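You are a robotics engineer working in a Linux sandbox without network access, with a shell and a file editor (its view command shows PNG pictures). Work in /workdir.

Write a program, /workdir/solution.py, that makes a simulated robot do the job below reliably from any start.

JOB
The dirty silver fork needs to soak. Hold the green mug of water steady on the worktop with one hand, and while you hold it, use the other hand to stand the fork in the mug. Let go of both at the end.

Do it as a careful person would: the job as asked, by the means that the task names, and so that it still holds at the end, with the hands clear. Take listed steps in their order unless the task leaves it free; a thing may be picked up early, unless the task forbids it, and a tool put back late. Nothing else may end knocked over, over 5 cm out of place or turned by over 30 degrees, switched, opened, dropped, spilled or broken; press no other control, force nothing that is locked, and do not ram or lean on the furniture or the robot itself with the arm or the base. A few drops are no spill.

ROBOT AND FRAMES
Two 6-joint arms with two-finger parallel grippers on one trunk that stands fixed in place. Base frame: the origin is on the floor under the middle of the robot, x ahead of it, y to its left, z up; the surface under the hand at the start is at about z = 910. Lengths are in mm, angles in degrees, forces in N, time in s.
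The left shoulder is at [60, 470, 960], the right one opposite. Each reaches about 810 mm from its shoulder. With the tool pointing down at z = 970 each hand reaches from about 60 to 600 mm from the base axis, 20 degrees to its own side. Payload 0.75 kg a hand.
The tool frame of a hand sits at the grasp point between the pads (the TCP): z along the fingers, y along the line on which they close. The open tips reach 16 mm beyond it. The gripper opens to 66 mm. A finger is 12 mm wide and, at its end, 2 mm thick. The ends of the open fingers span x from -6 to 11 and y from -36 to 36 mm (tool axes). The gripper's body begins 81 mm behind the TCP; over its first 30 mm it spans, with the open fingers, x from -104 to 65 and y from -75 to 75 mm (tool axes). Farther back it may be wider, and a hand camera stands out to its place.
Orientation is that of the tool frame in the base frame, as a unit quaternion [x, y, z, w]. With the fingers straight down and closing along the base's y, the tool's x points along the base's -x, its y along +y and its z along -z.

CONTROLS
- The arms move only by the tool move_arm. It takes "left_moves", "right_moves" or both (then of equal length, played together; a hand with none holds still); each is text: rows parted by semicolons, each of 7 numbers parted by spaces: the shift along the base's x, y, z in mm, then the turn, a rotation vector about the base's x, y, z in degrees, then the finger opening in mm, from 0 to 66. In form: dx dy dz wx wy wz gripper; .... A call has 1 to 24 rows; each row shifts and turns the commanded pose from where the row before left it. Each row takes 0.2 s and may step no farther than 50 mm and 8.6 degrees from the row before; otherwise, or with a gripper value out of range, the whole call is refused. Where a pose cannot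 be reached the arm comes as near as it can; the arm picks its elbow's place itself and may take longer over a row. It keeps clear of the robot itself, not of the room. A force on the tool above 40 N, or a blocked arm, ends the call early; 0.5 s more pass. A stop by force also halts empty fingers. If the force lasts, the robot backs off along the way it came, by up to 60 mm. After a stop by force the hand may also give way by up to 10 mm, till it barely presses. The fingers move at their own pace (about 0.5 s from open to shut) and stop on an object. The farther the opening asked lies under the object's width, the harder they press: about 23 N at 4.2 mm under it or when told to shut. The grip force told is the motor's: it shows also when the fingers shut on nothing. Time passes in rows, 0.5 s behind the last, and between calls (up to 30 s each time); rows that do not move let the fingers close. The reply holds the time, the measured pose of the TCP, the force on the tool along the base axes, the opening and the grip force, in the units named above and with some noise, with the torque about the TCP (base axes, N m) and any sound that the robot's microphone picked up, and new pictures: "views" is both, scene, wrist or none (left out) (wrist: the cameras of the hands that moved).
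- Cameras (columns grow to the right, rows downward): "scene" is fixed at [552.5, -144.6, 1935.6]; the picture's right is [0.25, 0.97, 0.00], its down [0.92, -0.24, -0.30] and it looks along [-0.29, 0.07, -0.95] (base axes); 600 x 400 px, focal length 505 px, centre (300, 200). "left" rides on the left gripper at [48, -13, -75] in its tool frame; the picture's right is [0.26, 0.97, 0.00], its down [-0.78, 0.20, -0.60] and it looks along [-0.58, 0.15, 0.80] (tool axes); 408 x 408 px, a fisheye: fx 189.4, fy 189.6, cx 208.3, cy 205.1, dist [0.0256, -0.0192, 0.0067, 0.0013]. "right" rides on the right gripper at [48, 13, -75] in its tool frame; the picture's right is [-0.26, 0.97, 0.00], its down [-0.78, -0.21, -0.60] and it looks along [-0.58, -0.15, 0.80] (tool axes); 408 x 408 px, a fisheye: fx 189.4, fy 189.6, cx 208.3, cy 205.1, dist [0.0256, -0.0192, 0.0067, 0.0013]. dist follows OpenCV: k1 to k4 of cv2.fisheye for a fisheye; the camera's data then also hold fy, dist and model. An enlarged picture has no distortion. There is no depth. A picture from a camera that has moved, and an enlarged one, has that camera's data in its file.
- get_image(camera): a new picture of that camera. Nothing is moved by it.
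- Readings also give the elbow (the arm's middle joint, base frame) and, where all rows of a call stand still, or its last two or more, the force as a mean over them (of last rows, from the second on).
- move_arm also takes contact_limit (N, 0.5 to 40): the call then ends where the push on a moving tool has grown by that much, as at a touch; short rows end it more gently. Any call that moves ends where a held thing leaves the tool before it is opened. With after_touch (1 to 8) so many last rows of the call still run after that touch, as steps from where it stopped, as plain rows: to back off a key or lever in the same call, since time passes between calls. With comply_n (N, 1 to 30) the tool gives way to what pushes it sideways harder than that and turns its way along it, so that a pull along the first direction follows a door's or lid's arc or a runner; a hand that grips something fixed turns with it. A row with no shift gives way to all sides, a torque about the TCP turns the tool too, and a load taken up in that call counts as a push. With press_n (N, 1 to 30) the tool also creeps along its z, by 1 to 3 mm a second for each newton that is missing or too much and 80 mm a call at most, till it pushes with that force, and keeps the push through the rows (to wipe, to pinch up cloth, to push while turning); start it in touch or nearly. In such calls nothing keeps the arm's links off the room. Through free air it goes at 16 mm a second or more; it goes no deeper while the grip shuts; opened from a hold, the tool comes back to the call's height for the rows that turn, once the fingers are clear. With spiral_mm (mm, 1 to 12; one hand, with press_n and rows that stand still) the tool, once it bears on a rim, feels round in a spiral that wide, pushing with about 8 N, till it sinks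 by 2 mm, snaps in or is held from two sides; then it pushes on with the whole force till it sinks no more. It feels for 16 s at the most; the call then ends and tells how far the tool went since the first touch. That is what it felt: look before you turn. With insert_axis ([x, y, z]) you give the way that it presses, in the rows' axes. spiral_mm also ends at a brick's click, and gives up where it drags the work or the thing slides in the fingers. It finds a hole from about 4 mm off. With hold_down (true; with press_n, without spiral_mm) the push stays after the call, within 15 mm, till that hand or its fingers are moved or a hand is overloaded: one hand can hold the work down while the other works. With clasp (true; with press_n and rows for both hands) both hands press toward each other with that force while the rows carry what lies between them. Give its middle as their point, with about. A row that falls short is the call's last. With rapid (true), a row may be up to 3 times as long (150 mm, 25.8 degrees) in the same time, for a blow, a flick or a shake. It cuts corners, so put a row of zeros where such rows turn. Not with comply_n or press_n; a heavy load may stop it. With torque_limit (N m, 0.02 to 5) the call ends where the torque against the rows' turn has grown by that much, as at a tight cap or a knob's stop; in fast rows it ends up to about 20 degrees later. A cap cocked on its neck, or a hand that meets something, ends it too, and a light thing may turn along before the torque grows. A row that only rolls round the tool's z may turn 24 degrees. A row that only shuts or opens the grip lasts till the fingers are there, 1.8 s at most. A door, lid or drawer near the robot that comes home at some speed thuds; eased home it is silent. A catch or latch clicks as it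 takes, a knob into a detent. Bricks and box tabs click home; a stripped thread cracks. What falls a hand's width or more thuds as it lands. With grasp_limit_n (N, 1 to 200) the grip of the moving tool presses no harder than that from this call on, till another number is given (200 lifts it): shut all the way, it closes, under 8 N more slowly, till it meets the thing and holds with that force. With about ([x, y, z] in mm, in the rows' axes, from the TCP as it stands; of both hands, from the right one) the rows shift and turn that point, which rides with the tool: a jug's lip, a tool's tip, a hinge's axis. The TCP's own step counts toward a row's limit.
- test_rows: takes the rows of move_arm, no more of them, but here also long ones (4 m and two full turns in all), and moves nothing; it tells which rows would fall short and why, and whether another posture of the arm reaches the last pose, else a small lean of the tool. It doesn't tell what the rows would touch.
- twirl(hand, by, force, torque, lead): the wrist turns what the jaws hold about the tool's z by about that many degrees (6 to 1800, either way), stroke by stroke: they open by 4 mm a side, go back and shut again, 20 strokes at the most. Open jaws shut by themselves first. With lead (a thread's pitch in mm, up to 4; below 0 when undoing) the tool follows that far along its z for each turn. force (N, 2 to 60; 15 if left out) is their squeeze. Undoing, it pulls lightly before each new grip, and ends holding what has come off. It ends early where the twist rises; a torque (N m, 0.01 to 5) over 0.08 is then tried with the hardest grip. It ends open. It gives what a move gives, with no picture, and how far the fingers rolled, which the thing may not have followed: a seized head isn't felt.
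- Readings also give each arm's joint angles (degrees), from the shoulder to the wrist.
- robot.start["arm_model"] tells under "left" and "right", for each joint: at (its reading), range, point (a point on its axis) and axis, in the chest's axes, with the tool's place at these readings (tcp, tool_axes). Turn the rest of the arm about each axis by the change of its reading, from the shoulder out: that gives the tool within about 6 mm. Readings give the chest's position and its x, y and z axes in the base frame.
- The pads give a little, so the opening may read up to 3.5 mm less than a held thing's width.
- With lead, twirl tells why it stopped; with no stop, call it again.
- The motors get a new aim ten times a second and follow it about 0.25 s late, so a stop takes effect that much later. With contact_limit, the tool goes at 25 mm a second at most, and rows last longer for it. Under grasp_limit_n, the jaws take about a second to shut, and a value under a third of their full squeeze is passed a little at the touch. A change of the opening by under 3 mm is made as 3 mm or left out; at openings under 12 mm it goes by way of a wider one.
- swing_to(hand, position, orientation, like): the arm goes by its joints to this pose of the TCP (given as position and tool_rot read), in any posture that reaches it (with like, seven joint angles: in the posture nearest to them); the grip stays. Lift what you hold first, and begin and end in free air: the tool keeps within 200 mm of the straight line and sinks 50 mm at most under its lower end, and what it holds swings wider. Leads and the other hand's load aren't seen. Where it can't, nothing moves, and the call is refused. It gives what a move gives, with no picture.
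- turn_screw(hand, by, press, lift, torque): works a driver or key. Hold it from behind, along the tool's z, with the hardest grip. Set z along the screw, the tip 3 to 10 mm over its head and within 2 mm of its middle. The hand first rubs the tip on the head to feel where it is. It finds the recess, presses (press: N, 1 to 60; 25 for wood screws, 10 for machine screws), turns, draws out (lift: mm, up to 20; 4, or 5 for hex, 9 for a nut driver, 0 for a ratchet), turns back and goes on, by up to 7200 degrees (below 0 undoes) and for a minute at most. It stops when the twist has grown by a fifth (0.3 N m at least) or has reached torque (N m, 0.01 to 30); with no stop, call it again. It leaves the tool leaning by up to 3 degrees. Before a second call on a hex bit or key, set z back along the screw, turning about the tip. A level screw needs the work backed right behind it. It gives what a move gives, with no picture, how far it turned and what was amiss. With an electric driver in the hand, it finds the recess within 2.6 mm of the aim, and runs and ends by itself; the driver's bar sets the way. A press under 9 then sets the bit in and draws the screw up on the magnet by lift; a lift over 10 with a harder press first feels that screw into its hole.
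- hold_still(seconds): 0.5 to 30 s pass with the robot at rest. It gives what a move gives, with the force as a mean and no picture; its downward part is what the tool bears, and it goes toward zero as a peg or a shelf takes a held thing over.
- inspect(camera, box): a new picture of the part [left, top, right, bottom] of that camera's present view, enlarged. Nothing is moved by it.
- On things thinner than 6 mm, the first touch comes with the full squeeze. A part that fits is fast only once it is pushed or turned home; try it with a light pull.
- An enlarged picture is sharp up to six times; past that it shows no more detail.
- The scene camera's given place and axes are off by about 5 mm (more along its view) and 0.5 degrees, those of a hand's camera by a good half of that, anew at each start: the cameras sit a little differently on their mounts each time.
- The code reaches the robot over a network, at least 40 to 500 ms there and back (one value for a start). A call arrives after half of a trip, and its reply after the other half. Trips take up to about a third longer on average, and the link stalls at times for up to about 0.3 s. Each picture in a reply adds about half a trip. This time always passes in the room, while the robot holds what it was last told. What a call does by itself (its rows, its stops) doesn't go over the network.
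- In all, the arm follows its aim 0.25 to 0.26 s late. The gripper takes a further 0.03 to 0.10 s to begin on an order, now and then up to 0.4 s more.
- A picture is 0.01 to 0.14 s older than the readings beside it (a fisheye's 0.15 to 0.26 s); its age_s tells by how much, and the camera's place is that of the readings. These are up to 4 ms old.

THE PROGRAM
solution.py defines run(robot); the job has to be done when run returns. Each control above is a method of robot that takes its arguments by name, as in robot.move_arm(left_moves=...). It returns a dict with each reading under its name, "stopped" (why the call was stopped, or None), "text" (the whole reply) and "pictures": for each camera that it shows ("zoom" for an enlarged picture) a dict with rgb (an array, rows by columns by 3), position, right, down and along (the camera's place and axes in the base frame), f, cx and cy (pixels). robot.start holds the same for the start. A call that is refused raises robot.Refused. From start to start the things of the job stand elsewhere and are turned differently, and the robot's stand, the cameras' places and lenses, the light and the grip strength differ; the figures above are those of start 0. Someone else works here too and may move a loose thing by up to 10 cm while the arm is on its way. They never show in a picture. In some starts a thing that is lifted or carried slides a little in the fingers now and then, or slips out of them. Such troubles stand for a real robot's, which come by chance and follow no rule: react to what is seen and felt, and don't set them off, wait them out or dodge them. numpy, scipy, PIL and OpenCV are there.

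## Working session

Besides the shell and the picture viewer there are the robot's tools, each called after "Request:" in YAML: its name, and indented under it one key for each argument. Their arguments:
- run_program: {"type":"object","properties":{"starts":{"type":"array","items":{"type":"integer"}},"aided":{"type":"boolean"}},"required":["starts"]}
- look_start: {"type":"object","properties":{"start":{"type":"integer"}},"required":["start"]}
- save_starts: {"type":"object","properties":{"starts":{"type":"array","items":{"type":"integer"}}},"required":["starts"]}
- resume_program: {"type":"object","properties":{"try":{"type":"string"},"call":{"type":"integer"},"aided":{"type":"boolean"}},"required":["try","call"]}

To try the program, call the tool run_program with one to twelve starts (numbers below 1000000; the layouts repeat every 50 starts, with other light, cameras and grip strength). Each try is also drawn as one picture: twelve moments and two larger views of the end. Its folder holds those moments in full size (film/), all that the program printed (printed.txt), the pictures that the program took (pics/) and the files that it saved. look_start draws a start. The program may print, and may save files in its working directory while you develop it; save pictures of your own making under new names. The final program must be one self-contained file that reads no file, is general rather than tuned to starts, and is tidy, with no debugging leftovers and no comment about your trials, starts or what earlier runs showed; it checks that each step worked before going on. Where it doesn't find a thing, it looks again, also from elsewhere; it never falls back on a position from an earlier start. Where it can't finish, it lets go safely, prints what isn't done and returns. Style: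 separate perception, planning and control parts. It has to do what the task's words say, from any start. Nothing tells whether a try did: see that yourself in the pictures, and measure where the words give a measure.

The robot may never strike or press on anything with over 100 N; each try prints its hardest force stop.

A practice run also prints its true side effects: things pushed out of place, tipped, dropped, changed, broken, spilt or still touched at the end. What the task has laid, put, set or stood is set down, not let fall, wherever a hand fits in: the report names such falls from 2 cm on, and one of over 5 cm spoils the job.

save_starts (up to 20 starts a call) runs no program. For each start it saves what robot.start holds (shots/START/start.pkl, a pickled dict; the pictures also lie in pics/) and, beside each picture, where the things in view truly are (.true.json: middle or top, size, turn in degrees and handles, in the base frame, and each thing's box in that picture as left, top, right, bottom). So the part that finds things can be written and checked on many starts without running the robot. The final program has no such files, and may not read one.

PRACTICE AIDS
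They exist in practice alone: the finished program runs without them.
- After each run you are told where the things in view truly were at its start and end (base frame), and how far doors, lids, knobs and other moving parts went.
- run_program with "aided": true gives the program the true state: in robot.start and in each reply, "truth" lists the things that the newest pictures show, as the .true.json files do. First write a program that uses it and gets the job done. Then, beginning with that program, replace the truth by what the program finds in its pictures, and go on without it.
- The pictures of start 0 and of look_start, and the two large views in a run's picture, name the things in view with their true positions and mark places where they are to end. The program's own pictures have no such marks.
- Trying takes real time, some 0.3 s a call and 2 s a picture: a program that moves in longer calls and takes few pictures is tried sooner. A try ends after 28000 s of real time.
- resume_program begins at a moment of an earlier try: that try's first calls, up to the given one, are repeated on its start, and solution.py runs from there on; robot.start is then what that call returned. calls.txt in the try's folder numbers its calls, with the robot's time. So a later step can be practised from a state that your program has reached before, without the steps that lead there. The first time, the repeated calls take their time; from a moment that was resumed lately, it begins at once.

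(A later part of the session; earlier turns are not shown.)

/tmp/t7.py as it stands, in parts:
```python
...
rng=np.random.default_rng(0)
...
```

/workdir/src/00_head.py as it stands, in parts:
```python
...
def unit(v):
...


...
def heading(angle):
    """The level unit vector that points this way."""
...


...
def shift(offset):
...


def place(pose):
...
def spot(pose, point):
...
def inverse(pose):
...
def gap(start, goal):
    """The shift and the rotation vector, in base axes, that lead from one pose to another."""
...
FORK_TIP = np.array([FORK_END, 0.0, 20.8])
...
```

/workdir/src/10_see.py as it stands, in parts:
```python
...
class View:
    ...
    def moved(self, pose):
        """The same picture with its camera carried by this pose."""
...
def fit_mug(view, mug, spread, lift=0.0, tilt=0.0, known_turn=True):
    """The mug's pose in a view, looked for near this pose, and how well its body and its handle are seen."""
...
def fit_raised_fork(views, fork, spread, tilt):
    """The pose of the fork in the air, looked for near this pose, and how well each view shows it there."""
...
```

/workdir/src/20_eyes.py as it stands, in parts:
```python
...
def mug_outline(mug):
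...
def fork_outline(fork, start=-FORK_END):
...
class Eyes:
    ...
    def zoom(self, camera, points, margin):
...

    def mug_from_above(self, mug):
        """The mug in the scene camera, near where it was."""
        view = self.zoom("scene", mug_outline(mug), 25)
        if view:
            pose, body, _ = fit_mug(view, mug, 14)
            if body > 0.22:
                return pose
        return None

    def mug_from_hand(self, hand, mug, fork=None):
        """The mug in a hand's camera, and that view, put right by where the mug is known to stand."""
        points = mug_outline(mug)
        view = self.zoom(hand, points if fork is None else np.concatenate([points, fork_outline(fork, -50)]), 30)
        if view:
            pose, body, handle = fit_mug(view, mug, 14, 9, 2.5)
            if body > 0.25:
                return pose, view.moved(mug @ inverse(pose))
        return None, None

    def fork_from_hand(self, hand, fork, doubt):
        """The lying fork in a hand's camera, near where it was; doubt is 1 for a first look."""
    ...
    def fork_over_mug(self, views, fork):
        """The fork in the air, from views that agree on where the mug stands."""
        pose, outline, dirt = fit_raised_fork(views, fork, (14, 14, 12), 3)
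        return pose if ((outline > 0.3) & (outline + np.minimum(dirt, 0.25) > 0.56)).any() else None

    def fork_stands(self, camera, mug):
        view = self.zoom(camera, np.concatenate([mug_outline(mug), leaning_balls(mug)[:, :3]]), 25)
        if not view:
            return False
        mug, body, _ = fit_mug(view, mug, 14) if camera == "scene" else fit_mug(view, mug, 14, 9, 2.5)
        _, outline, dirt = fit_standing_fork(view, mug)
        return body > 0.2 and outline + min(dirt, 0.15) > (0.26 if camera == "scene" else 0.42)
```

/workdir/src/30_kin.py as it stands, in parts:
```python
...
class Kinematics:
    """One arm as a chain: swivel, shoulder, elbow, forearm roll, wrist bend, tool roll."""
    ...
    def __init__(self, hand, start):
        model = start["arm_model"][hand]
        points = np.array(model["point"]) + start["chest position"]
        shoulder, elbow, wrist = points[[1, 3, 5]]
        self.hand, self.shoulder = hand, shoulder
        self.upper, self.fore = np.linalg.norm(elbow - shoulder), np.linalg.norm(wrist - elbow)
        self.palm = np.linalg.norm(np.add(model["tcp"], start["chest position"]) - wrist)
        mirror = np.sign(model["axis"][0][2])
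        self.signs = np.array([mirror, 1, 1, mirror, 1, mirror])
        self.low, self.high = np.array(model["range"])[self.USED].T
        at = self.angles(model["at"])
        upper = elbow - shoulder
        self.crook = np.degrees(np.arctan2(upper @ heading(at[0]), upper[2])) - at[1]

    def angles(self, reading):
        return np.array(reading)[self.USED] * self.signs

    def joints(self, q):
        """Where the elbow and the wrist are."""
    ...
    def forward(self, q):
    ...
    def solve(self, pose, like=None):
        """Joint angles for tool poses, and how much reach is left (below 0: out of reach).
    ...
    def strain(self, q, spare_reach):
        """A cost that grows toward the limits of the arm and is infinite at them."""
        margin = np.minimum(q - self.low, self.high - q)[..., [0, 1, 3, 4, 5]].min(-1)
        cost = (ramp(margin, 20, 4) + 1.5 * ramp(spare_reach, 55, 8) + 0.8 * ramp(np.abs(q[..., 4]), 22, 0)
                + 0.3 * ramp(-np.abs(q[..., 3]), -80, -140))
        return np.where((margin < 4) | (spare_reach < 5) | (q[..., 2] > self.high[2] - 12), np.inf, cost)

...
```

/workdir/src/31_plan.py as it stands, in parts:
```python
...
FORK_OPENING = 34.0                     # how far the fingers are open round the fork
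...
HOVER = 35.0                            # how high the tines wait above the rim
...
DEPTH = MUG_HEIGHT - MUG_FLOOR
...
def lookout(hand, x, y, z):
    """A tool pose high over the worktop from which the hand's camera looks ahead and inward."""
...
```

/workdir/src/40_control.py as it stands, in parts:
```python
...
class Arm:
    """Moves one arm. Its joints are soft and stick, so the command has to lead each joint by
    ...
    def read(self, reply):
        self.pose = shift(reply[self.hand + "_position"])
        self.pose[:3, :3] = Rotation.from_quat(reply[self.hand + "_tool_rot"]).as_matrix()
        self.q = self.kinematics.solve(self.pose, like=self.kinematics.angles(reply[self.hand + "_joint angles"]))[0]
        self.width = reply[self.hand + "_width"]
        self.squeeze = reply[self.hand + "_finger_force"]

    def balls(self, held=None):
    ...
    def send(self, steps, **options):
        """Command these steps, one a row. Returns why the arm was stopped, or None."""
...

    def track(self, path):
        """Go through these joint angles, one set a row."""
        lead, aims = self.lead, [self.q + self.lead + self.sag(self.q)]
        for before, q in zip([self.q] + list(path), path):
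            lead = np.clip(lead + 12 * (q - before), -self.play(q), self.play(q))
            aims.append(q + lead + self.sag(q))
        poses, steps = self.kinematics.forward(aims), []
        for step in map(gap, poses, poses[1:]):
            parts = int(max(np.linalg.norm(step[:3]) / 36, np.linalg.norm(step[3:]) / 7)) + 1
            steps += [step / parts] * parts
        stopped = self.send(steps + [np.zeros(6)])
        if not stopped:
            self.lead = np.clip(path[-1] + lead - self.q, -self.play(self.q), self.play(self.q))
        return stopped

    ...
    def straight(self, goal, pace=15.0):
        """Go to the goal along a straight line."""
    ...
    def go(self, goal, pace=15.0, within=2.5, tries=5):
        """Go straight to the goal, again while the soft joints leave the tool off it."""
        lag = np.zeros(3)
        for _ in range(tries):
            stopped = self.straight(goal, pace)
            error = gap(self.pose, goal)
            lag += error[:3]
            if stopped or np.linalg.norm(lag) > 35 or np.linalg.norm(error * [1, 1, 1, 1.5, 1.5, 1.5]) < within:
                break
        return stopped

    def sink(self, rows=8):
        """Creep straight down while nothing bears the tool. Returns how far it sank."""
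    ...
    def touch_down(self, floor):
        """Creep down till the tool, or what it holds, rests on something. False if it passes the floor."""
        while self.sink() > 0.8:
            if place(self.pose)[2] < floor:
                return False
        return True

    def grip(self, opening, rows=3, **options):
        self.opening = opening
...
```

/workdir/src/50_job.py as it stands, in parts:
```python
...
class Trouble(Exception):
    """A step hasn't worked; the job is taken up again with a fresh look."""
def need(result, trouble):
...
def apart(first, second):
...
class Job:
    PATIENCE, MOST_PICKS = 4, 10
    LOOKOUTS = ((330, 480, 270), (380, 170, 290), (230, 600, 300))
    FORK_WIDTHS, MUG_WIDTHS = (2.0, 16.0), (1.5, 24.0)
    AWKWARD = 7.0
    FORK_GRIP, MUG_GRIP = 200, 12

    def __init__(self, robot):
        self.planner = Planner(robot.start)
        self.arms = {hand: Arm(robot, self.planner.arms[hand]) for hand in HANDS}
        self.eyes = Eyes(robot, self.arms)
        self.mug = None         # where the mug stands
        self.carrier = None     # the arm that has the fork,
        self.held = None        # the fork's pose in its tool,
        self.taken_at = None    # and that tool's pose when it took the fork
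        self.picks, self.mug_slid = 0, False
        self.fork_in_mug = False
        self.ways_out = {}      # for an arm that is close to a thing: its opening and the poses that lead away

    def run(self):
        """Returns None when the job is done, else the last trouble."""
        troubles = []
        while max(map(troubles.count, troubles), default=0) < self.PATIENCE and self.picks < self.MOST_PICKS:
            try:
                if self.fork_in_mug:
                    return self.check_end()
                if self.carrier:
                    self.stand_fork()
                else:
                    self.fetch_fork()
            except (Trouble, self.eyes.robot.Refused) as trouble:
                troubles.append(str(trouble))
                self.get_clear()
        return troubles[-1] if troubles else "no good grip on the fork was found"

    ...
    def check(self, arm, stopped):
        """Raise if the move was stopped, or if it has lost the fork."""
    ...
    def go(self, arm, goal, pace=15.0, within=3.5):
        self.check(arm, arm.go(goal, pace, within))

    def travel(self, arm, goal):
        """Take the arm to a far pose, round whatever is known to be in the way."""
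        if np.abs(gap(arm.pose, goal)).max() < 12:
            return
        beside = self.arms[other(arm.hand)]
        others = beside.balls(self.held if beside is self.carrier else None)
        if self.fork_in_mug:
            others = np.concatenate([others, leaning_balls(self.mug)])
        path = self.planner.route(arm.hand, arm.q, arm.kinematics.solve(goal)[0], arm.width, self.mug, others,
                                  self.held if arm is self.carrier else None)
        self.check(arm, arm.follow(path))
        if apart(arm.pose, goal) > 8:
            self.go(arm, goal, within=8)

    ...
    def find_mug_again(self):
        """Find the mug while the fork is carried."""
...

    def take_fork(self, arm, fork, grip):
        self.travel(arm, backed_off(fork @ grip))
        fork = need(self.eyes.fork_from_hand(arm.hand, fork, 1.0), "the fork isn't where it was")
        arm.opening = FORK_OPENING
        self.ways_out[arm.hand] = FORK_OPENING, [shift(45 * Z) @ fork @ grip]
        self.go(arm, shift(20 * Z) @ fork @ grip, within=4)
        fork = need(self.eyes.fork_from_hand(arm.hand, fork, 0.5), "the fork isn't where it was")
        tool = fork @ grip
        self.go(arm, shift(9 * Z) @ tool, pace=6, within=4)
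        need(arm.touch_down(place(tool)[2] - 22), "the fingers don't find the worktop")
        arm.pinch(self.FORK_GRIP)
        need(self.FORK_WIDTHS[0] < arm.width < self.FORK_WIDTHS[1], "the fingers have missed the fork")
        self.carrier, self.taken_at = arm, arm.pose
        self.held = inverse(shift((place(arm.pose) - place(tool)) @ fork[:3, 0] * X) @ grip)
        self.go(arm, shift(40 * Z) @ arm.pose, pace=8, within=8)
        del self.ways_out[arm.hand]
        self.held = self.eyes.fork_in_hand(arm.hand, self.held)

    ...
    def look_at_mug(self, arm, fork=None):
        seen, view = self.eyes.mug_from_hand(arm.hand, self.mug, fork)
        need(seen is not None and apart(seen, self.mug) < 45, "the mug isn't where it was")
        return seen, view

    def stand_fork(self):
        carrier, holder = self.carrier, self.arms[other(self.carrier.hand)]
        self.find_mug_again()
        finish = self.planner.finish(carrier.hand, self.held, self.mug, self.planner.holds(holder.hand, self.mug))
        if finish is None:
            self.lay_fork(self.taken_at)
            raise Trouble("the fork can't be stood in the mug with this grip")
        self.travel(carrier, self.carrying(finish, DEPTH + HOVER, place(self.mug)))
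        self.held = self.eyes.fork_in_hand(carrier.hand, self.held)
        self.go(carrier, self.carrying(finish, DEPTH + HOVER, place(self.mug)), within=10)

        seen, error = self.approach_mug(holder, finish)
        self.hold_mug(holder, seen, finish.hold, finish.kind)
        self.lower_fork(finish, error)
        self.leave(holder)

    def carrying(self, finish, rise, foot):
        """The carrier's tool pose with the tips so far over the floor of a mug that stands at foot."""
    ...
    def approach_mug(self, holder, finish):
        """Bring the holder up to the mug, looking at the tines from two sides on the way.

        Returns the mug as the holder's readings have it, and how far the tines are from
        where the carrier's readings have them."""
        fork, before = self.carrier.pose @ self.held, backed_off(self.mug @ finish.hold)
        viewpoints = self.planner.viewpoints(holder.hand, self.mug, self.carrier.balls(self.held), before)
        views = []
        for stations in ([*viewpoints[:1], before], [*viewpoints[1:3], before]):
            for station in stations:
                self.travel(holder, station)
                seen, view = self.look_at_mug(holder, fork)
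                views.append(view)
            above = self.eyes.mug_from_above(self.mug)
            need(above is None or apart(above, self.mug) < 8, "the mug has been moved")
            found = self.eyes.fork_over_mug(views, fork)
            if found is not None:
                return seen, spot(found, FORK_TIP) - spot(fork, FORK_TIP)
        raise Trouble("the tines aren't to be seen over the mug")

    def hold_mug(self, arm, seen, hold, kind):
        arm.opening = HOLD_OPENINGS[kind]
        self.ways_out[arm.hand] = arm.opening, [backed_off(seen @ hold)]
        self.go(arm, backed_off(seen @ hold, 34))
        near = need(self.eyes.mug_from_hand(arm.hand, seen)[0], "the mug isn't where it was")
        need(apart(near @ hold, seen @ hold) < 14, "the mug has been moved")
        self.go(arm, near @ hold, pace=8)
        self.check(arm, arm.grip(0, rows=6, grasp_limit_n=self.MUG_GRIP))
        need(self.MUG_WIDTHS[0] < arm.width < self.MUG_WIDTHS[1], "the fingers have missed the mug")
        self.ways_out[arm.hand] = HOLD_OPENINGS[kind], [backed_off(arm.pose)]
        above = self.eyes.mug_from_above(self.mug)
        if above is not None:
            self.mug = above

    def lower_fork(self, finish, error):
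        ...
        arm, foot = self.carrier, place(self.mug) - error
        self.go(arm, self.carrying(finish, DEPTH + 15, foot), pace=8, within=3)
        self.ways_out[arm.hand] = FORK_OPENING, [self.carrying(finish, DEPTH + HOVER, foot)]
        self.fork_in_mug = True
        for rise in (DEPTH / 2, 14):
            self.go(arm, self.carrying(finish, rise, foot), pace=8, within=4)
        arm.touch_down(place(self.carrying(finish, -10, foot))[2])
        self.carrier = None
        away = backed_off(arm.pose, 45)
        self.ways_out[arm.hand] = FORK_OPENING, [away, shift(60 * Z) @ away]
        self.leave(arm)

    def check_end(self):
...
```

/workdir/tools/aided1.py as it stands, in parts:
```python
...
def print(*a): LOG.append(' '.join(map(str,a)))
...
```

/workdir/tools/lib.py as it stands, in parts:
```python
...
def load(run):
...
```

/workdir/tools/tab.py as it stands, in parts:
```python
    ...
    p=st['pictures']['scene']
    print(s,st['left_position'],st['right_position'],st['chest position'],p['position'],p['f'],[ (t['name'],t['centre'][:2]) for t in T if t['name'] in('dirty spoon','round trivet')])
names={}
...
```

```bash
cd /workdir && python3 tools/trace.py 013_start15 44 58 | cut -c1-200; python3 tools/trace.py 013_start15 74 81 | cut -c1-200;  python3 tools/trace.py 013_start15 100 113 | cut -c1-200; python3 tools/fits.py 013_start15:52,107,138,146
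```

```text
44 take_for r 3 cmd [  2.   2. -17.  -2.   1.  -1.] g 34.0 pos [355. -80. 949.] q [ 64.  30.  72. -27.  84. -72.] F [ -6. -12.  -0.] w 33.7  
47 take_for r 6 cmd [ -2.  -4. -18.   0.   1.   0.] g 34.0 pos [354. -81. 932.] q [ 63.  30.  74. -27.  80. -71.] F [2. 5. 5.] w 33.7  
48 take_for r 8 cmd [0. 0. 0. 0. 0. 0.] g 34.0 pos [354. -82. 924.] q [ 63.  31.  76. -27.  79. -70.] F [ 0.  3. 10.] w 34.0  P
49 take_for r 8 cmd [0. 0. 0. 0. 0. 0.] g 34.0 pos [354. -82. 924.] q [ 63.  31.  76. -27.  79. -70.] F [-1.  2.  8.] w 34.0  P
50 take_for r 4 cmd [0. 0. 0. 0. 0. 0.] g 0.0 pos [354. -82. 924.] q [ 63.  31.  76. -27.  79. -70.] F [ -8. -11.   7.] w 9.7  P
51 take_for r 9 cmd [-1.  2. 66.  3. -1. -0.] g 0.0 pos [353. -81. 964.] q [ 63.  29.  71. -26.  85. -73.] F [-2. -2. -7.] w 11.0  
57  r 24 cmd [159. 164. 278. 126.   0. -34.] g 0.0 pos [354. -80. 968.] q [ 63.  29.  70. -26.  86. -73.] F [4. 6. 2.] w 0.0 stopped in row 1 (right hand): the held thing left the tool; 
76 take_for r 6 cmd [  1.  -7. -17.  -1.   0.   0.] g 34.0 pos [347. -75. 933.] q [ 64.  31.  74. -27.  81. -70.] F [0. 4. 6.] w 33.7  
77 take_for r 8 cmd [0. 0. 0. 0. 0. 0.] g 34.0 pos [347. -75. 924.] q [ 65.  31.  75. -28.  80. -70.] F [ 0.  6. 10.] w 34.0  P
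78 take_for r 8 cmd [0. 0. 0. 0. 0. 0.] g 34.0 pos [347. -76. 924.] q [ 65.  31.  75. -28.  80. -70.] F [0. 6. 8.] w 33.7  P
79 take_for r 4 cmd [0. 0. 0. 0. 0. 0.] g 0.0 pos [347. -76. 924.] q [ 65.  31.  75. -28.  80. -69.] F [-4. -5.  7.] w 9.5  P
80 take_for r 9 cmd [-1.  2. 63.  3. -1. -0.] g 0.0 pos [346. -75. 952.] q [ 64.  30.  71. -26.  84. -71.] F [1. 3. 1.] w 0.0 stopped in row 6 (right hand): the held thing left the tool; 
102 take_for r 6 cmd [ -2.  -4. -19.  -1.   1.  -0.] g 34.0 pos [346. -76. 932.] q [ 65.  31.  73. -27.  82. -69.] F [0. 5. 5.] w 34.0  
103 take_for r 8 cmd [0. 0. 0. 0. 0. 0.] g 34.0 pos [346. -76. 923.] q [ 65.  32.  74. -28.  81. -69.] F [ 3. 10. 11.] w 34.6  P
104 take_for r 8 cmd [0. 0. 0. 0. 0. 0.] g 34.0 pos [345. -76. 924.] q [ 65.  32.  74. -28.  81. -69.] F [ 2. 11. 10.] w 34.0  P
105 take_for r 4 cmd [0. 0. 0. 0. 0. 0.] g 0.0 pos [345. -77. 923.] q [ 65.  32.  74. -28.  81. -69.] F [-2.  1. 10.] w 9.5  P
106 take_for r 9 cmd [-1.  3. 66.  4. -1. -0.] g 0.0 pos [345. -75. 965.] q [ 65.  29.  70. -26.  86. -71.] F [ 0. -2. -9.] w 9.5  
112  r 24 cmd [ 66. 193. 214.  92.  25.   6.] g 0.0 pos [ 344.  -75. 1030.] q [ 65.  23.  68. -26.  87. -71.] F [4. 8. 5.] w 0.0 stopped in row 4 (right hand): the held thing left the tool; 
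```

View /workdir/view/v.png

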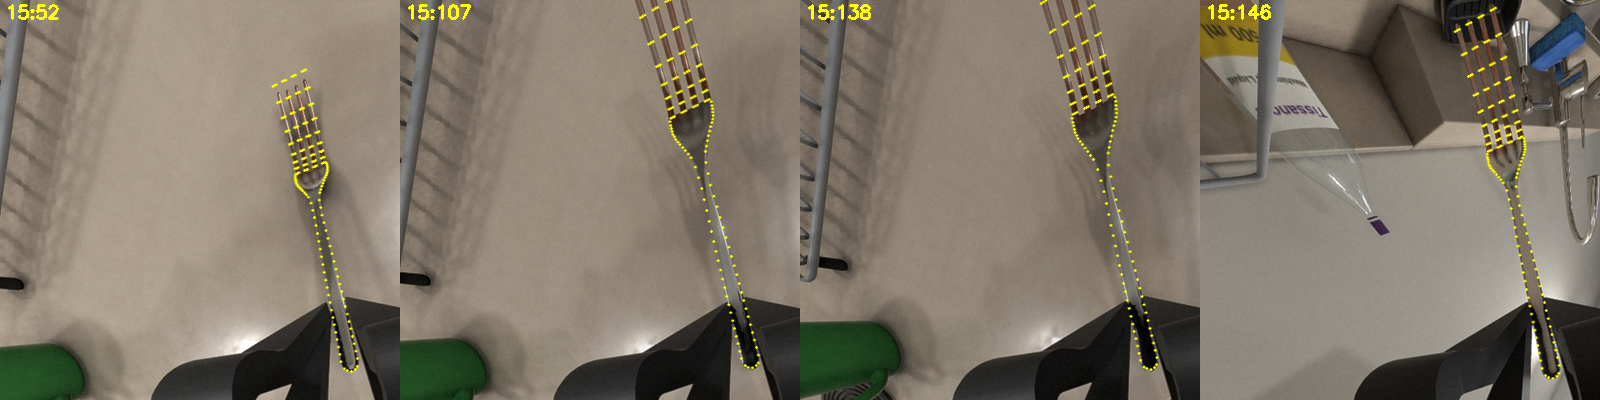

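```bash
cd /workdir && python3 - <<'E'
import re
def sub(f,a,b):
    s=open(f).read();assert s.count(a)==1,(f,a,s.count(a));open(f,'w').write(s.replace(a,b))
# kinematics
f='src/30_kin.py'
sub(f,"""        self.crook = np.degrees(np.arctan2(upper @ heading(at[0]), upper[2])) - at[1]

    def angles(self, reading):
        return np.array(reading)[self.USED] * self.signs
""","""        self.crook = np.degrees(np.arctan2(upper @ heading(at[0]), upper[2])) - at[1]  # the elbow's angle when straight
        self.reserve = 8.0  # how much reach a plan has to leave unused

    def angles(self, reading):
        return np.array(reading)[self.USED] * self.signs

    def reading(self, q):
        reading = np.zeros(7)
        reading[self.USED] = q * self.signs
        return reading
""")
sub(f,"(spare_reach < 5)","(spare_reach < self.reserve)")
# control
f='src/40_control.py'
sub(f,"""        self.q = self.kinematics.solve(self.pose, like=self.kinematics.angles(reply[self.hand + "_joint angles"]))[0]
        self.width = reply[self.hand + "_width"]
        self.squeeze = reply[self.hand + "_finger_force"]
""","""        angles = self.kinematics.angles(reply[self.hand + "_joint angles"])
        self.q, self.spare_reach = self.kinematics.solve(self.pose, like=angles)
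        self.locked = angles[2] < self.kinematics.crook + 2
        self.width = reply[self.hand + "_width"]
""")
sub(f,"""    def track(self, path):
        \"\"\"Go through these joint angles, one set a row.\"\"\"
        lead, aims""","""    def unlock(self):
        \"\"\"Swing the elbow back if it has gone past straight, where rows no longer move it.\"\"\"
        if self.locked:
            goal = shift(25 * unit(self.kinematics.shoulder - self.kinematics.joints(self.q)[1]) + 15 * Z) @ self.pose
            self.read(self.robot.swing_to(
                hand=self.hand, position=place(goal).tolist(), orientation=Rotation.from_matrix(goal[:3, :3]).as_quat().tolist(),
                like=self.kinematics.reading(self.kinematics.solve(goal, like=self.q)[0]).tolist()))
            self.lead = np.zeros(6)

    def track(self, path):
        \"\"\"Go through these joint angles, one set a row; the longer the way, the more the elbow stays bent.\"\"\"
        away = np.linalg.norm(place(self.kinematics.forward(path)) - place(self.pose), axis=1)
        path[:, 2] = np.maximum(path[:, 2], self.kinematics.crook + 16 + np.minimum(away / 25, 12))
        lead, aims""")
sub(f,"""        for _ in range(tries):
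            stopped = self.straight(goal, pace)
""","""        for _ in range(tries):
            self.unlock()
            stopped = self.straight(goal, pace)
""")
sub(f,"""        while self.sink() > 0.8:
            if place(self.pose)[2] < floor:
                return False
        return True
""","""        self.sink()
        while place(self.pose)[2] > floor:
            if self.sink() < 0.8:
                return True
        return False
""")
# eyes
f='src/20_eyes.py'
sub(f,"""    def mug_from_above(self, mug):
        \"\"\"The mug in the scene camera, near where it was.\"\"\"
        view = self.zoom("scene", mug_outline(mug), 25)
        if view:
            pose, body, _ = fit_mug(view, mug, 14)
            if body > 0.22:
                return pose
        return None

    def mug_from_hand(self, hand, mug, fork=None):
        \"\"\"The mug in a hand's camera, and that view, put right by where the mug is known to stand.\"\"\"
        points = mug_outline(mug)
        view = self.zoom(hand, points if fork is None else np.concatenate([points, fork_outline(fork, -50)]), 30)
        if view:
            pose, body, handle = fit_mug(view, mug, 14, 9, 2.5)
            if body > 0.25:
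                return pose, view.moved(mug @ inverse(pose))
        return None, None
""","""    def mug_near(self, camera, mug, fork=None):
        \"\"\"The mug, near where it was, and the view of it (and of the fork), put right by where it was.\"\"\"
        points = mug_outline(mug)
        view = self.zoom(camera, points if fork is None else np.concatenate([points, fork_outline(fork, -70)]), 28)
        if view:
            pose, body, _ = fit_mug(view, mug, 14) if camera == "scene" else fit_mug(view, mug, 14, 9, 2.5)
            if body > 0.24:
                return pose, view.moved(mug @ inverse(pose))
        return None, view
""")
sub(f,"""        \"\"\"The fork in the air, from views that agree on where the mug stands.\"\"\"
        pose, outline, dirt = fit_raised_fork(views, fork, (14, 14, 12), 3)
        return pose if ((outline > 0.3) & (outline + np.minimum(dirt, 0.25) > 0.56)).any() else None
""","""        \"\"\"The fork in the air, from views that agree on where the mug stands. It has to show from two sides.\"\"\"
        pose, outline, dirt = fit_raised_fork(views, fork, (13, 13, 11), 3)
        shown = (dirt > 0.07) & (outline + np.minimum(dirt, 0.25) > 0.44)
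        sights = unit(spot(pose, FORK_TIP) - np.array([view.eye for view in views]))[shown]
        return pose if (np.abs(sights @ sights.T) < np.cos(np.radians(25))).any() else None
""")
# job
f='src/50_job.py'
sub(f,"PATIENCE, MOST_PICKS = 4, 10","PATIENCE, MOST_PICKS = 6, 14")
sub(f,"""        self.check(arm, arm.go(goal, pace, within))
""","""        self.check(arm, arm.go(goal, pace, within))
        if apart(arm.pose, goal) > within + 10:
            if arm.spare_reach < 15:
                arm.kinematics.reserve += 10
            raise Trouble(f"the {arm.hand} arm fell short")
""")
sub(f,"""            return
        beside = self""","""            return
        arm.unlock()
        beside = self""")
sub(f,"""        fork = need(self.eyes.fork_from_hand(arm.hand, fork, 1.0), "the fork isn't where it was")
        arm.opening""","""        fork = self.look_at_fork(arm, fork, 1.0)
        arm.opening""")
sub(f,"""        fork = need(self.eyes.fork_from_hand(arm.hand, fork, 0.5), "the fork isn't where it was")
""","""        fork = self.look_at_fork(arm, fork, 0.5)
""")
sub(f,"""    def take_fork(self, arm, fork, grip):
""","""    def look_at_fork(self, arm, fork, doubt):
        seen = self.eyes.fork_from_hand(arm.hand, fork, doubt)
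        need(seen is not None and apart(seen, fork) < 48 * doubt, "the fork isn't where it was")
        return seen

    def take_fork(self, arm, fork, grip):
""")
sub(f,"self.eyes.mug_from_hand(arm.hand, self.mug, fork)","self.eyes.mug_near(arm.hand, self.mug, fork)")
sub(f,"self.eyes.mug_from_hand(arm.hand, seen)[0]","self.eyes.mug_near(arm.hand, seen)[0]")
sub(f,"""        above = self.eyes.mug_from_above(self.mug)
        if above is not None:
            self.mug = above
""","""        above = self.eyes.mug_near("scene", self.mug)[0]
        if above is not None:
            self.mug = above
""")
sub(f,"""        views = []
        for stations""","""        views = [self.check_mug(fork)]
        for stations""")
sub(f,"""            above = self.eyes.mug_from_above(self.mug)
            need(above is None or apart(above, self.mug) < 8, "the mug has been moved")
""","""            self.check_mug()
""")
sub(f,"""    def stand_fork(self):
""","""    def check_mug(self, fork=None):
        \"\"\"Raise if the scene camera shows the mug elsewhere. Returns that view.\"\"\"
        seen, view = self.eyes.mug_near("scene", self.mug, fork)
        need(view and (seen is None or apart(seen, self.mug) < 8), "the mug has been moved")
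        return view

    def stand_fork(self):
""")
sub(f,"looking at the tines from two sides on the way","looking at the tines from above and from two sides")
sub(f,"""        self.go(arm, self.carrying(finish, DEPTH + 15, foot), pace=8, within=3)
        self.ways_out[arm.hand] = FORK_OPENING, [self.carrying(finish, DEPTH + HOVER, foot)]
        self.fork_in_mug = True
        for rise in (DEPTH / 2, 14):
            self.go(arm, self.carrying(finish, rise, foot), pace=8, within=4)
        arm.touch_down(place(self.carrying(finish, -10, foot))[2])
        self.carrier = None
""","""        self.go(arm, self.carrying(finish, DEPTH + 15, foot), pace=8, within=3)
        self.ways_out[arm.hand] = FORK_OPENING, [self.carrying(finish, DEPTH + HOVER, foot)]
        need(not arm.touch_down(place(self.carrying(finish, DEPTH - 20, foot))[2]), "the tines came down on the rim")
        self.fork_in_mug = True
        self.go(arm, self.carrying(finish, 20, foot), pace=8, within=6)
        need(arm.touch_down(place(self.carrying(finish, -30, foot))[2]), "the tines don't find the mug's floor")
        self.carrier = None
""")
sub(f,"""                if self.fork_in_mug:
                    return self.check_end()
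                if self.carrier:
                    self.stand_fork()
                else:
""","""                if self.carrier:
                    self.stand_fork()
                elif self.fork_in_mug:
                    return self.check_end()
                else:
""")
sub(f,"""        self.find_mug_again()
        finish =""","""        self.fork_in_mug = False
        self.find_mug_again()
        finish =""")
E
sed -i 's/def fork_stands/def fork_stands/' src/20_eyes.py; tools/build.sh tools/dev.py tools/devrun.py; cat tools/build.sh; python3 /tmp/t7.py 2 15 17 7 | cut -c1-200
```

```text
#!/bin/bash
cd /workdir; cat src/*.py "$@" > solution.py
2 [596 223] -89 None (np.float64(7.3), 'left', np.int64(1), array([-19.5, -33.8,   0. ])) 0s
15 [607 186] 173 5.5 right ['lay', -25, 120, 0, 180, 0.5, 4.7] 0s
17 [621 126] -110 4.2 left ['lay', 0, 120, -18, 180, 1.2, 2.9] 0s
7 [451 131] 43 4.9 right [-46, 105, 180, 0, 'H', 270, -90, 23, 18, 1.5, 2.1] H5.2 H4.4 H10.2 H5.0 2s
```

```bash
cd /workdir && cat > /tmp/unl.py <<'E'
import pickle
def run(robot):
    st=pickle.load(open('/workdir/shots/2/start.pkl','rb')) if 'arm_model' not in robot.start else robot.start
    print('arm_model' in robot.start)
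    arm=Arm(robot,Kinematics('right',st));arm.opening=0
    print(arm.locked,arm.q.round(0),place(arm.pose),robot.start['right_joint angles'])
    arm.unlock()
    print(arm.locked,arm.q.round(0),place(arm.pose),arm.spare_reach,arm.width)
    g=shift([-20,-40,0])@arm.pose
    print(arm.go(g),gap(arm.pose,g).round(1))
    g=shift([60,80,0])@arm.pose
    print(arm.go(g),gap(arm.pose,g).round(1),arm.locked,arm.q.round(0),arm.spare_reach)
    g=shift([-60,-80,0])@arm.pose
    print(arm.go(g),gap(arm.pose,g).round(1),arm.locked,arm.q.round(0),arm.spare_reach)
E
tools/build.sh /tmp/unl.py; sed -n 58,70p runs/013_start2/calls.txt
```

```text
58 110.9 s move_arm
59 111.1 s inspect
60 113.1 s move_arm
61 115.4 s move_arm
62 117.7 s move_arm
63 119.5 s move_arm
64 122.8 s move_arm
65 124.9 s move_arm
66 125.2 s inspect
67 125.8 s get_image
68 126.2 s inspect
69 130.1 s move_arm
70 133.9 s move_arm
```

Request:
resume_program:
  try: "013_start2"
  call: 75

```text
start 2: the program ran to its end; ended at 171 s after 7 calls; force stops 0; side effects: fork used is still touched; picture: runs/014_start2/film.png
truly, at the start (base frame, mm): dirty mug middle [582.0, 194.0, 957.0], turned -90.0 degrees; dirty fork middle [455.0, 37.0, 921.0], turned 173.0 degrees; mug coffee top [582.0, 212.0, 917.0], turned -90.0 degrees; dirty spoon middle [400.0, -243.0, 919.0], turned -90.0 degrees; dirty mug middle [590.0, 362.0, 963.0], turned -90.0 degrees; round trivet middle [588.0, 376.0, 913.0], turned -90.0 degrees; dishwasher program dial middle [290.0, 179.0, 777.0], turned to 0.0 degrees (shut 0.0, open 240.0); carrot end middle [623.0, -559.0, 924.0], turned -90.0 degrees; sink stopper middle [335.0, 621.0, 918.0], turned -105.0 degrees; cereal bowl middle [635.0,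 -575.0, 944.0], turned -90.0 degrees; carrot end middle [621.0, -590.0, 924.0], turned -90.0 degrees; top drawer middle [512.0, -462.0, 779.0], slid to 0.0 (shut 0.0, open 475.0); cucumber end middle [651.0, -575.0, 924.0], turned -90.0 degrees; dirty tumbler middle [590.0, -715.0, 956.0], turned -90.0 degrees
truly, at the end (base frame, mm): dirty mug middle [567.0, 168.0, 957.0], turned -83.0 degrees; dirty fork middle [560.0, 157.0, 1015.0], turned 57.0 degrees; mug coffee top [564.0, 186.0, 917.0], turned -83.0 degrees; dirty mug middle [590.0, 362.0, 963.0], turned -90.0 degrees; round trivet middle [588.0, 376.0, 913.0], turned -90.0 degrees; sink stopper middle [335.0, 621.0, 918.0], turned -105.0 degrees; dish rack middle [820.0, -10.0, 973.0], turned -90.0 degrees; dishwasher program dial middle [290.0, 179.0, 777.0], turned to 0.0 degrees (shut 0.0, open 240.0); disposer button middle [780.0, 325.0, 923.0], slid to -0.0 (shut 0.0, open 6.0); dirty spoon middle [400.0, -243.0, 919.0], turned -90.0 degrees; washing-up liquid middle [935.0, 265.0, 1014.0], turned -78.0 degrees
truly, parts that move: dishwasher program dial turns from 0 (shut) to 240 (open) degrees: 0 at the start, 0 to 0 on the way, 0 at the end; top drawer slides from 0 (shut) to 475 (open) mm: 0 at the start, 0 to 0 on the way, 0 at the end; disposer button slides from 0 (shut) to 6 (open) mm: -0 at the start, -0 to -0 on the way, -0 at the end
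True
True [ 48.  57.  20.  46.  15. -43.] [ 548.3  130.1 1146.7] [48.1, 66.2, 0.0, 1.6, 28.7, 22.5, -25.8]
True [ 48.  56.  21.  42.  20. -39.] [ 545.1  128.9 1134.6] 2.1954354487924093 9.5
None [-18.5 -34.1  20.9   5.7  -4.3  -1.8]
None [ 67.5  87.7 114.8  15.8 -12.9  -1.1] True [ 47.  61.  21.  25.  42. -21.] 2.3640625568093583
None [-49.7 -67.4  19.2   5.5  -5.2  -1.8] True [ 46.  61.  21.  24.  50. -20.] 2.0083533803599494
```

```bash
cd /workdir && cat > /tmp/unl.py <<'E'
def run(robot):
    arm=Arm(robot,Kinematics('right',robot.start));arm.opening=0;K=arm.kinematics
    for back,up in ((25,15),(60,30),(120,50)):
        goal = shift(back * unit(K.shoulder - K.joints(arm.q)[1]) + up * Z) @ arm.pose
        like=K.reading(K.solve(goal, like=arm.q)[0])
        print('goal',place(goal).round(0),like.round(0))
        try:
            r=robot.swing_to(hand='right', position=place(goal).tolist(), orientation=Rotation.from_matrix(goal[:3, :3]).as_quat().tolist(),like=like.tolist())
            arm.read(r);print(r['text'][:400].replace('\n',' '));print(r['right_position'],r['right_joint angles'],r['clock'])
        except robot.Refused as e: print('refused',e)
        if not arm.locked: break
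E
tools/build.sh /tmp/unl.py
```

```text
(no output)
```

Request:
resume_program:
  try: "013_start2"
  call: 75

```text
start 2: the program ran to its end; ended at 157 s after 3 calls; force stops 0; side effects: fork used is still touched; picture: runs/015_start2/film.png
truly, at the start (base frame, mm): dirty mug middle [582.0, 194.0, 957.0], turned -90.0 degrees; dirty fork middle [455.0, 37.0, 921.0], turned 173.0 degrees; mug coffee top [582.0, 212.0, 917.0], turned -90.0 degrees; dirty spoon middle [400.0, -243.0, 919.0], turned -90.0 degrees; dirty mug middle [590.0, 362.0, 963.0], turned -90.0 degrees; round trivet middle [588.0, 376.0, 913.0], turned -90.0 degrees; dishwasher program dial middle [290.0, 179.0, 777.0], turned to 0.0 degrees (shut 0.0, open 240.0); carrot end middle [623.0, -559.0, 924.0], turned -90.0 degrees; sink stopper middle [335.0, 621.0, 918.0], turned -105.0 degrees; cereal bowl middle [635.0, -575.0, 944.0], turned -90.0 degrees; carrot end middle [621.0, -590.0, 924.0], turned -90.0 degrees; top drawer middle [512.0, -462.0, 779.0], slid to 0.0 (shut 0.0, open 475.0); cucumber end middle [651.0, -575.0, 924.0], turned -90.0 degrees; dirty tumbler middle [590.0, -715.0, 956.0], turned -90.0 degrees
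truly, at the end (base frame, mm): dirty mug middle [567.0, 167.0, 957.0], turned -82.0 degrees; dirty fork middle [566.0, 166.0, 1062.0], turned 61.0 degrees; mug coffee top [564.0, 185.0, 917.0], turned -82.0 degrees; sink stopper middle [335.0, 621.0, 918.0], turned -105.0 degrees; dirty mug middle [590.0, 362.0, 963.0], turned -90.0 degrees; round trivet middle [588.0, 376.0, 913.0], turned -90.0 degrees; dish rack middle [820.0, -10.0, 973.0], turned -90.0 degrees; disposer button middle [780.0, 325.0, 923.0], slid to -0.0 (shut 0.0, open 6.0); lid middle [935.0, 265.0, 1111.0], turned -78.0 degrees; dishwasher program dial middle [290.0, 179.0, 777.0], turned to 0.0 degrees (shut 0.0, open 240.0); washing-up liquid middle [935.0, 265.0, 1014.0], turned -78.0 degrees
truly, parts that move: dishwasher program dial turns from 0 (shut) to 240 (open) degrees: 0 at the start, 0 to 0 on the way, 0 at the end; top drawer slides from 0 (shut) to 475 (open) mm: 0 at the start, 0 to 0 on the way, 0 at the end; disposer button slides from 0 (shut) to 6 (open) mm: -0 at the start, -0 to -0 on the way, -0 at the end
goal [ 532.  112. 1154.] [ 48.  45.   0.  42.  85.  11. -84.]
clock: 154.2 left_position: [326.0, 478.4, 1177.1] left_tool_rot: [0.103, 0.962, -0.029, 0.25] left_force: [1.8, 1.1, -0.2] left_ft_torque: [0.02, -0.03, -0.02] left_width: 65.9 left_finger_force: 0.1 left_joint angles: [-10.0, -31.8, 0.0, 101.3, 11.0, 83.4, -21.0] left_elbow: [-46.0, 451.1, 1246.1] right_position: [544.6, 128.6, 1134.0] right_tool_rot: [-0.362, 0.629, 0.356, 0.589] right_force: [
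[544.6, 128.6, 1134.0] [47.6, 65.8, 0.0, 1.6, 28.8, 28.8, -25.3] 154.2
goal [ 506.   86. 1146.] [ 48.  34.   0.  59.  91.  14. -91.]
clock: 155.5 left_position: [326.0, 478.4, 1177.1] left_tool_rot: [0.103, 0.962, -0.029, 0.25] left_force: [1.9, 0.0, 0.4] left_ft_torque: [-0.01, -0.02, 0.0] left_width: 65.9 left_finger_force: 0.0 left_joint angles: [-10.0, -31.8, 0.0, 101.3, 11.0, 83.4, -21.0] left_elbow: [-46.0, 451.1, 1246.1] right_position: [543.2, 127.7, 1124.0] right_tool_rot: [-0.375, 0.641, 0.351, 0.57] right_force: [-1.
[543.2, 127.7, 1124.0] [47.3, 65.8, 0.0, 1.6, 28.5, 32.1, -24.9] 155.5
goal [ 466.   44. 1137.] [  47.   22.    0.   80.  109.   15. -110.]
clock: 156.8 left_position: [325.9, 478.4, 1177.1] left_tool_rot: [0.104, 0.962, -0.029, 0.25] left_force: [1.8, 0.4, -0.2] left_ft_torque: [0.05, -0.01, -0.03] left_width: 65.9 left_finger_force: 0.0 left_joint angles: [-10.0, -31.8, 0.0, 101.3, 11.0, 83.4, -21.0] left_elbow: [-46.0, 451.1, 1246.1] right_position: [540.8, 123.7, 1112.2] right_tool_rot: [-0.394, 0.658, 0.347, 0.539] right_force: [
[540.8, 123.7, 1112.2] [46.7, 65.5, 0.0, 1.5, 28.4, 37.2, -24.6] 156.8
```

```bash
cd /workdir && cat > /tmp/unl.py <<'E'
def run(robot):
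    arm=Arm(robot,Kinematics('right',robot.start));arm.opening=0;K=arm.kinematics
    def show(r): print(r,place(arm.pose).round(0),arm.q.round(0),arm.locked,round(arm.spare_reach,1),robot.hold_still(seconds=0.5)['right_joint angles'])
    for k in range(3):
        out=unit(K.joints(arm.q)[1]-K.shoulder);down=unit(np.cross(np.cross(Z,out),out))
        print(out,down)
        steps=[np.r_[s,0,0,0] for s in [5*out]*3+[2*out+6*down]*2+[-6*out+3*down]*5]
        show(arm.send(steps))
        if not arm.locked: break
    arm.lead=np.zeros(6);arm.unlock=lambda:None
    g=shift([-20,-40,30])@arm.pose
    print(arm.go(g),gap(arm.pose,g).round(1))
    g=shift([60,80,40])@arm.pose
    print(arm.go(g),gap(arm.pose,g).round(1),arm.locked,arm.q.round(0),arm.spare_reach)
    g=shift([-60,-80,20])@arm.pose
    print(arm.go(g),gap(arm.pose,g).round(1),arm.locked,arm.q.round(0),arm.spare_reach)
E
tools/build.sh /tmp/unl.py
```

```text
(no output)
```

Request:
resume_program:
  try: "013_start2"
  call: 75

```text
start 2: the program ran to its end; ended at 172 s after 10 calls; force stops 0; side effects: fork used is still touched; fork used does not stay where it was left; picture: runs/016_start2/film.png
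truly, at the start (base frame, mm): dirty mug middle [582.0, 194.0, 957.0], turned -90.0 degrees; dirty fork middle [455.0, 37.0, 921.0], turned 173.0 degrees; mug coffee top [582.0, 212.0, 917.0], turned -90.0 degrees; dirty spoon middle [400.0, -243.0, 919.0], turned -90.0 degrees; dirty mug middle [590.0, 362.0, 963.0], turned -90.0 degrees; round trivet middle [588.0, 376.0, 913.0], turned -90.0 degrees; dishwasher program dial middle [290.0, 179.0, 777.0], turned to 0.0 degrees (shut 0.0, open 240.0); carrot end middle [623.0, -559.0, 924.0], turned -90.0 degrees; sink stopper middle [335.0, 621.0, 918.0], turned -105.0 degrees; cereal bowl middle [635.0, -575.0, 944.0], turned -90.0 degrees; carrot end middle [621.0, -590.0, 924.0], turned -90.0 degrees; top drawer middle [512.0, -462.0, 779.0], slid to 0.0 (shut 0.0, open 475.0); cucumber end middle [651.0, -575.0, 924.0], turned -90.0 degrees; dirty tumbler middle [590.0, -715.0, 956.0], turned -90.0 degrees
truly, at the end (base frame, mm): dirty mug middle [566.0, 167.0, 957.0], turned -83.0 degrees; dirty fork middle [584.0, 175.0, 1049.0], turned 52.0 degrees; mug coffee top [564.0, 184.0, 917.0], turned -83.0 degrees; dirty mug middle [590.0, 362.0, 963.0], turned -90.0 degrees; sink stopper middle [335.0, 621.0, 918.0], turned -105.0 degrees; round trivet middle [588.0, 376.0, 913.0], turned -90.0 degrees; dish rack middle [820.0, -10.0, 973.0], turned -90.0 degrees; disposer button middle [780.0, 325.0, 923.0], slid to -0.0 (shut 0.0, open 6.0); lid middle [935.0, 265.0, 1111.0], turned -78.0 degrees; washing-up liquid middle [935.0, 265.0, 1014.0], turned -78.0 degrees; dishwasher program dial middle [290.0, 179.0, 777.0], turned to 0.0 degrees (shut 0.0, open 240.0)
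truly, parts that move: dishwasher program dial turns from 0 (shut) to 240 (open) degrees: 0 at the start, 0 to 0 on the way, 0 at the end; top drawer slides from 0 (shut) to 475 (open) mm: 0 at the start, 0 to 0 on the way, 0 at the end; disposer button slides from 0 (shut) to 6 (open) mm: -0 at the start, -0 to -0 on the way, -0 at the end
[0.6372701  0.7111098  0.29700113] [ 0.19821392  0.22118072 -0.95487713]
None [ 545.  131. 1168.] [ 51.  56.  21.  18.   7. -17.] True 2.2 [50.5, 65.5, 0.0, 1.7, 7.6, 16.8, -7.1]
[0.60470849 0.73408107 0.30895407] [ 0.19643747  0.2384637  -0.95107696]
None [ 549.  139. 1141.] [ 51.  59.  21.  35.   5. -35.] True 2.1 [50.5, 68.3, 0.0, 1.7, 11.6, 13.9, -11.2]
[0.61304499 0.74489601 0.26325989] [ 0.16729137  0.20327166 -0.96472495]
None [ 552.  143. 1119.] [ 50.  61.  21.  80.   5. -79.] True 2.1 [50.0, 70.7, 0.0, 1.6, 24.0, 11.6, -23.2]
stopped in row 24 (right hand): the arm was blocked; the commanded pose is now the measured one [-22.5 -39.7  42.1   2.   -1.6  -0.8]
None [59.7 79.  43.3  0.2 -0.4 -0.2] True [ 50.  62.  20.  58.   7. -57.] 1.6549106695995306
None [-59.9 -80.3  22.6   0.6  -0.1   0. ] True [ 50.  62.  20.  55.   7. -55.] 1.760704756613336
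```

```bash
cd /workdir && cat > /tmp/unl.py <<'E'
def run(robot):
    arm=Arm(robot,Kinematics('right',robot.start));arm.opening=0;K=arm.kinematics
    def mv(steps):
        r=robot.move_arm(right_moves=';'.join(' '.join('%.2f'%v for v in (*s,0,0,0,0)) for s in steps));arm.read(r)
        print(r['right_position'],r['right_joint angles'],r['stopped'],r['text'][r['text'].find('chest axes')+70:][:200].replace('\n',' '))
    out=unit(K.joints(arm.q)[1]-K.shoulder);down=unit(np.cross(np.cross(Z,out),out))
    mv([10*Z]*4)
    for k in range(3): mv([4*out]*2)
    mv([15*out]*2)
    goal=lookout('right',330,300,300)
    try:
        r=robot.swing_to(hand='right', position=place(goal).tolist(), orientation=Rotation.from_matrix(goal[:3, :3]).as_quat().tolist(),like=K.reading(K.solve(goal)[0]).tolist())
        print(r['right_position'],r['right_joint angles'],r['stopped'],r['clock'],r['text'][-300:].replace('\n',' '))
    except robot.Refused as e: print('refused',e)
E
tools/build.sh /tmp/unl.py
```

```text
(no output)
```

Request:
resume_program:
  try: "013_start2"
  call: 75

```text
start 2: the program ran to its end; ended at 158 s after 6 calls; force stops 0; side effects: fork used is still touched; picture: runs/017_start2/film.png
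truly, at the start (base frame, mm): dirty mug middle [582.0, 194.0, 957.0], turned -90.0 degrees; dirty fork middle [455.0, 37.0, 921.0], turned 173.0 degrees; mug coffee top [582.0, 212.0, 917.0], turned -90.0 degrees; dirty spoon middle [400.0, -243.0, 919.0], turned -90.0 degrees; dirty mug middle [590.0, 362.0, 963.0], turned -90.0 degrees; round trivet middle [588.0, 376.0, 913.0], turned -90.0 degrees; dishwasher program dial middle [290.0, 179.0, 777.0], turned to 0.0 degrees (shut 0.0, open 240.0); carrot end middle [623.0, -559.0, 924.0], turned -90.0 degrees; sink stopper middle [335.0, 621.0, 918.0], turned -105.0 degrees; cereal bowl middle [635.0, -575.0, 944.0], turned -90.0 degrees; carrot end middle [621.0, -590.0, 924.0], turned -90.0 degrees; top drawer middle [512.0, -462.0, 779.0], slid to 0.0 (shut 0.0, open 475.0); cucumber end middle [651.0, -575.0, 924.0], turned -90.0 degrees; dirty tumbler middle [590.0, -715.0, 956.0], turned -90.0 degrees
truly, at the end (base frame, mm): dirty mug middle [566.0, 167.0, 957.0], turned -83.0 degrees; dirty fork middle [570.0, 155.0, 1165.0], turned 48.0 degrees; mug coffee top [564.0, 184.0, 917.0], turned -83.0 degrees; sink stopper middle [335.0, 621.0, 918.0], turned -105.0 degrees; dirty mug middle [590.0, 362.0, 963.0], turned -90.0 degrees; round trivet middle [588.0, 376.0, 913.0], turned -90.0 degrees; dish rack middle [820.0, -10.0, 973.0], turned -90.0 degrees; disposer button middle [780.0, 325.0, 923.0], slid to -0.0 (shut 0.0, open 6.0); lid middle [935.0, 265.0, 1111.0], turned -78.0 degrees
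truly, parts that move: dishwasher program dial turns from 0 (shut) to 240 (open) degrees: 0 at the start, 0 to 0 on the way, 0 at the end; top drawer slides from 0 (shut) to 475 (open) mm: 0 at the start, 0 to 0 on the way, 0 at the end; disposer button slides from 0 (shut) to 6 (open) mm: -0 at the start, -0 to -0 on the way, -0 at the end
[538.0, 124.1, 1182.2] [50.6, 62.4, 0.0, 1.6, 4.9, 24.9, -4.5] None 
[537.7, 124.1, 1188.0] [50.7, 62.3, 0.0, 1.6, 4.6, 23.5, -4.3] None 
[536.6, 123.8, 1198.4] [51.0, 62.3, 0.0, 1.6, 2.5, 20.5, -1.4] None 
[536.6, 123.7, 1198.9] [51.0, 62.3, 0.0, 1.6, 2.6, 20.4, -1.4] None 
[537.1, 121.2, 1213.0] [51.2, 62.3, 0.0, 1.7, -0.9, 16.3, 0.9] None 
refused it found no way there; nothing moved
```

```bash
cd /workdir && python3 - <<'E'
import re
def sub(f,a,b):
    s=open(f).read();assert s.count(a)==1,(f,a,s.count(a));open(f,'w').write(s.replace(a,b))
f='src/30_kin.py'
sub(f,"""    def reading(self, q):
        reading = np.zeros(7)
        reading[self.USED] = q * self.signs
        return reading

""","")
f='src/40_control.py'
s=open(f).read();a=s.index('    def unlock');b=s.index('    def track');open(f,'w').write(s[:a]+s[b:])
sub(f,"        self.locked = angles[2] < self.kinematics.crook + 2\n","")
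sub(f,"            self.unlock()\n","")
sub(f,'''one set a row; the longer the way, the more the elbow stays bent."""''','''one set a row.

        An elbow that gets past straight locks, so it is kept bent: the more, the longer the way."""''')
sub('src/50_job.py',"        arm.unlock()\n","")
E
tools/build.sh tools/dev.py tools/devrun.py; python3 -m pyflakes solution.py 2>/dev/null | head
```

```text
(no output)
```

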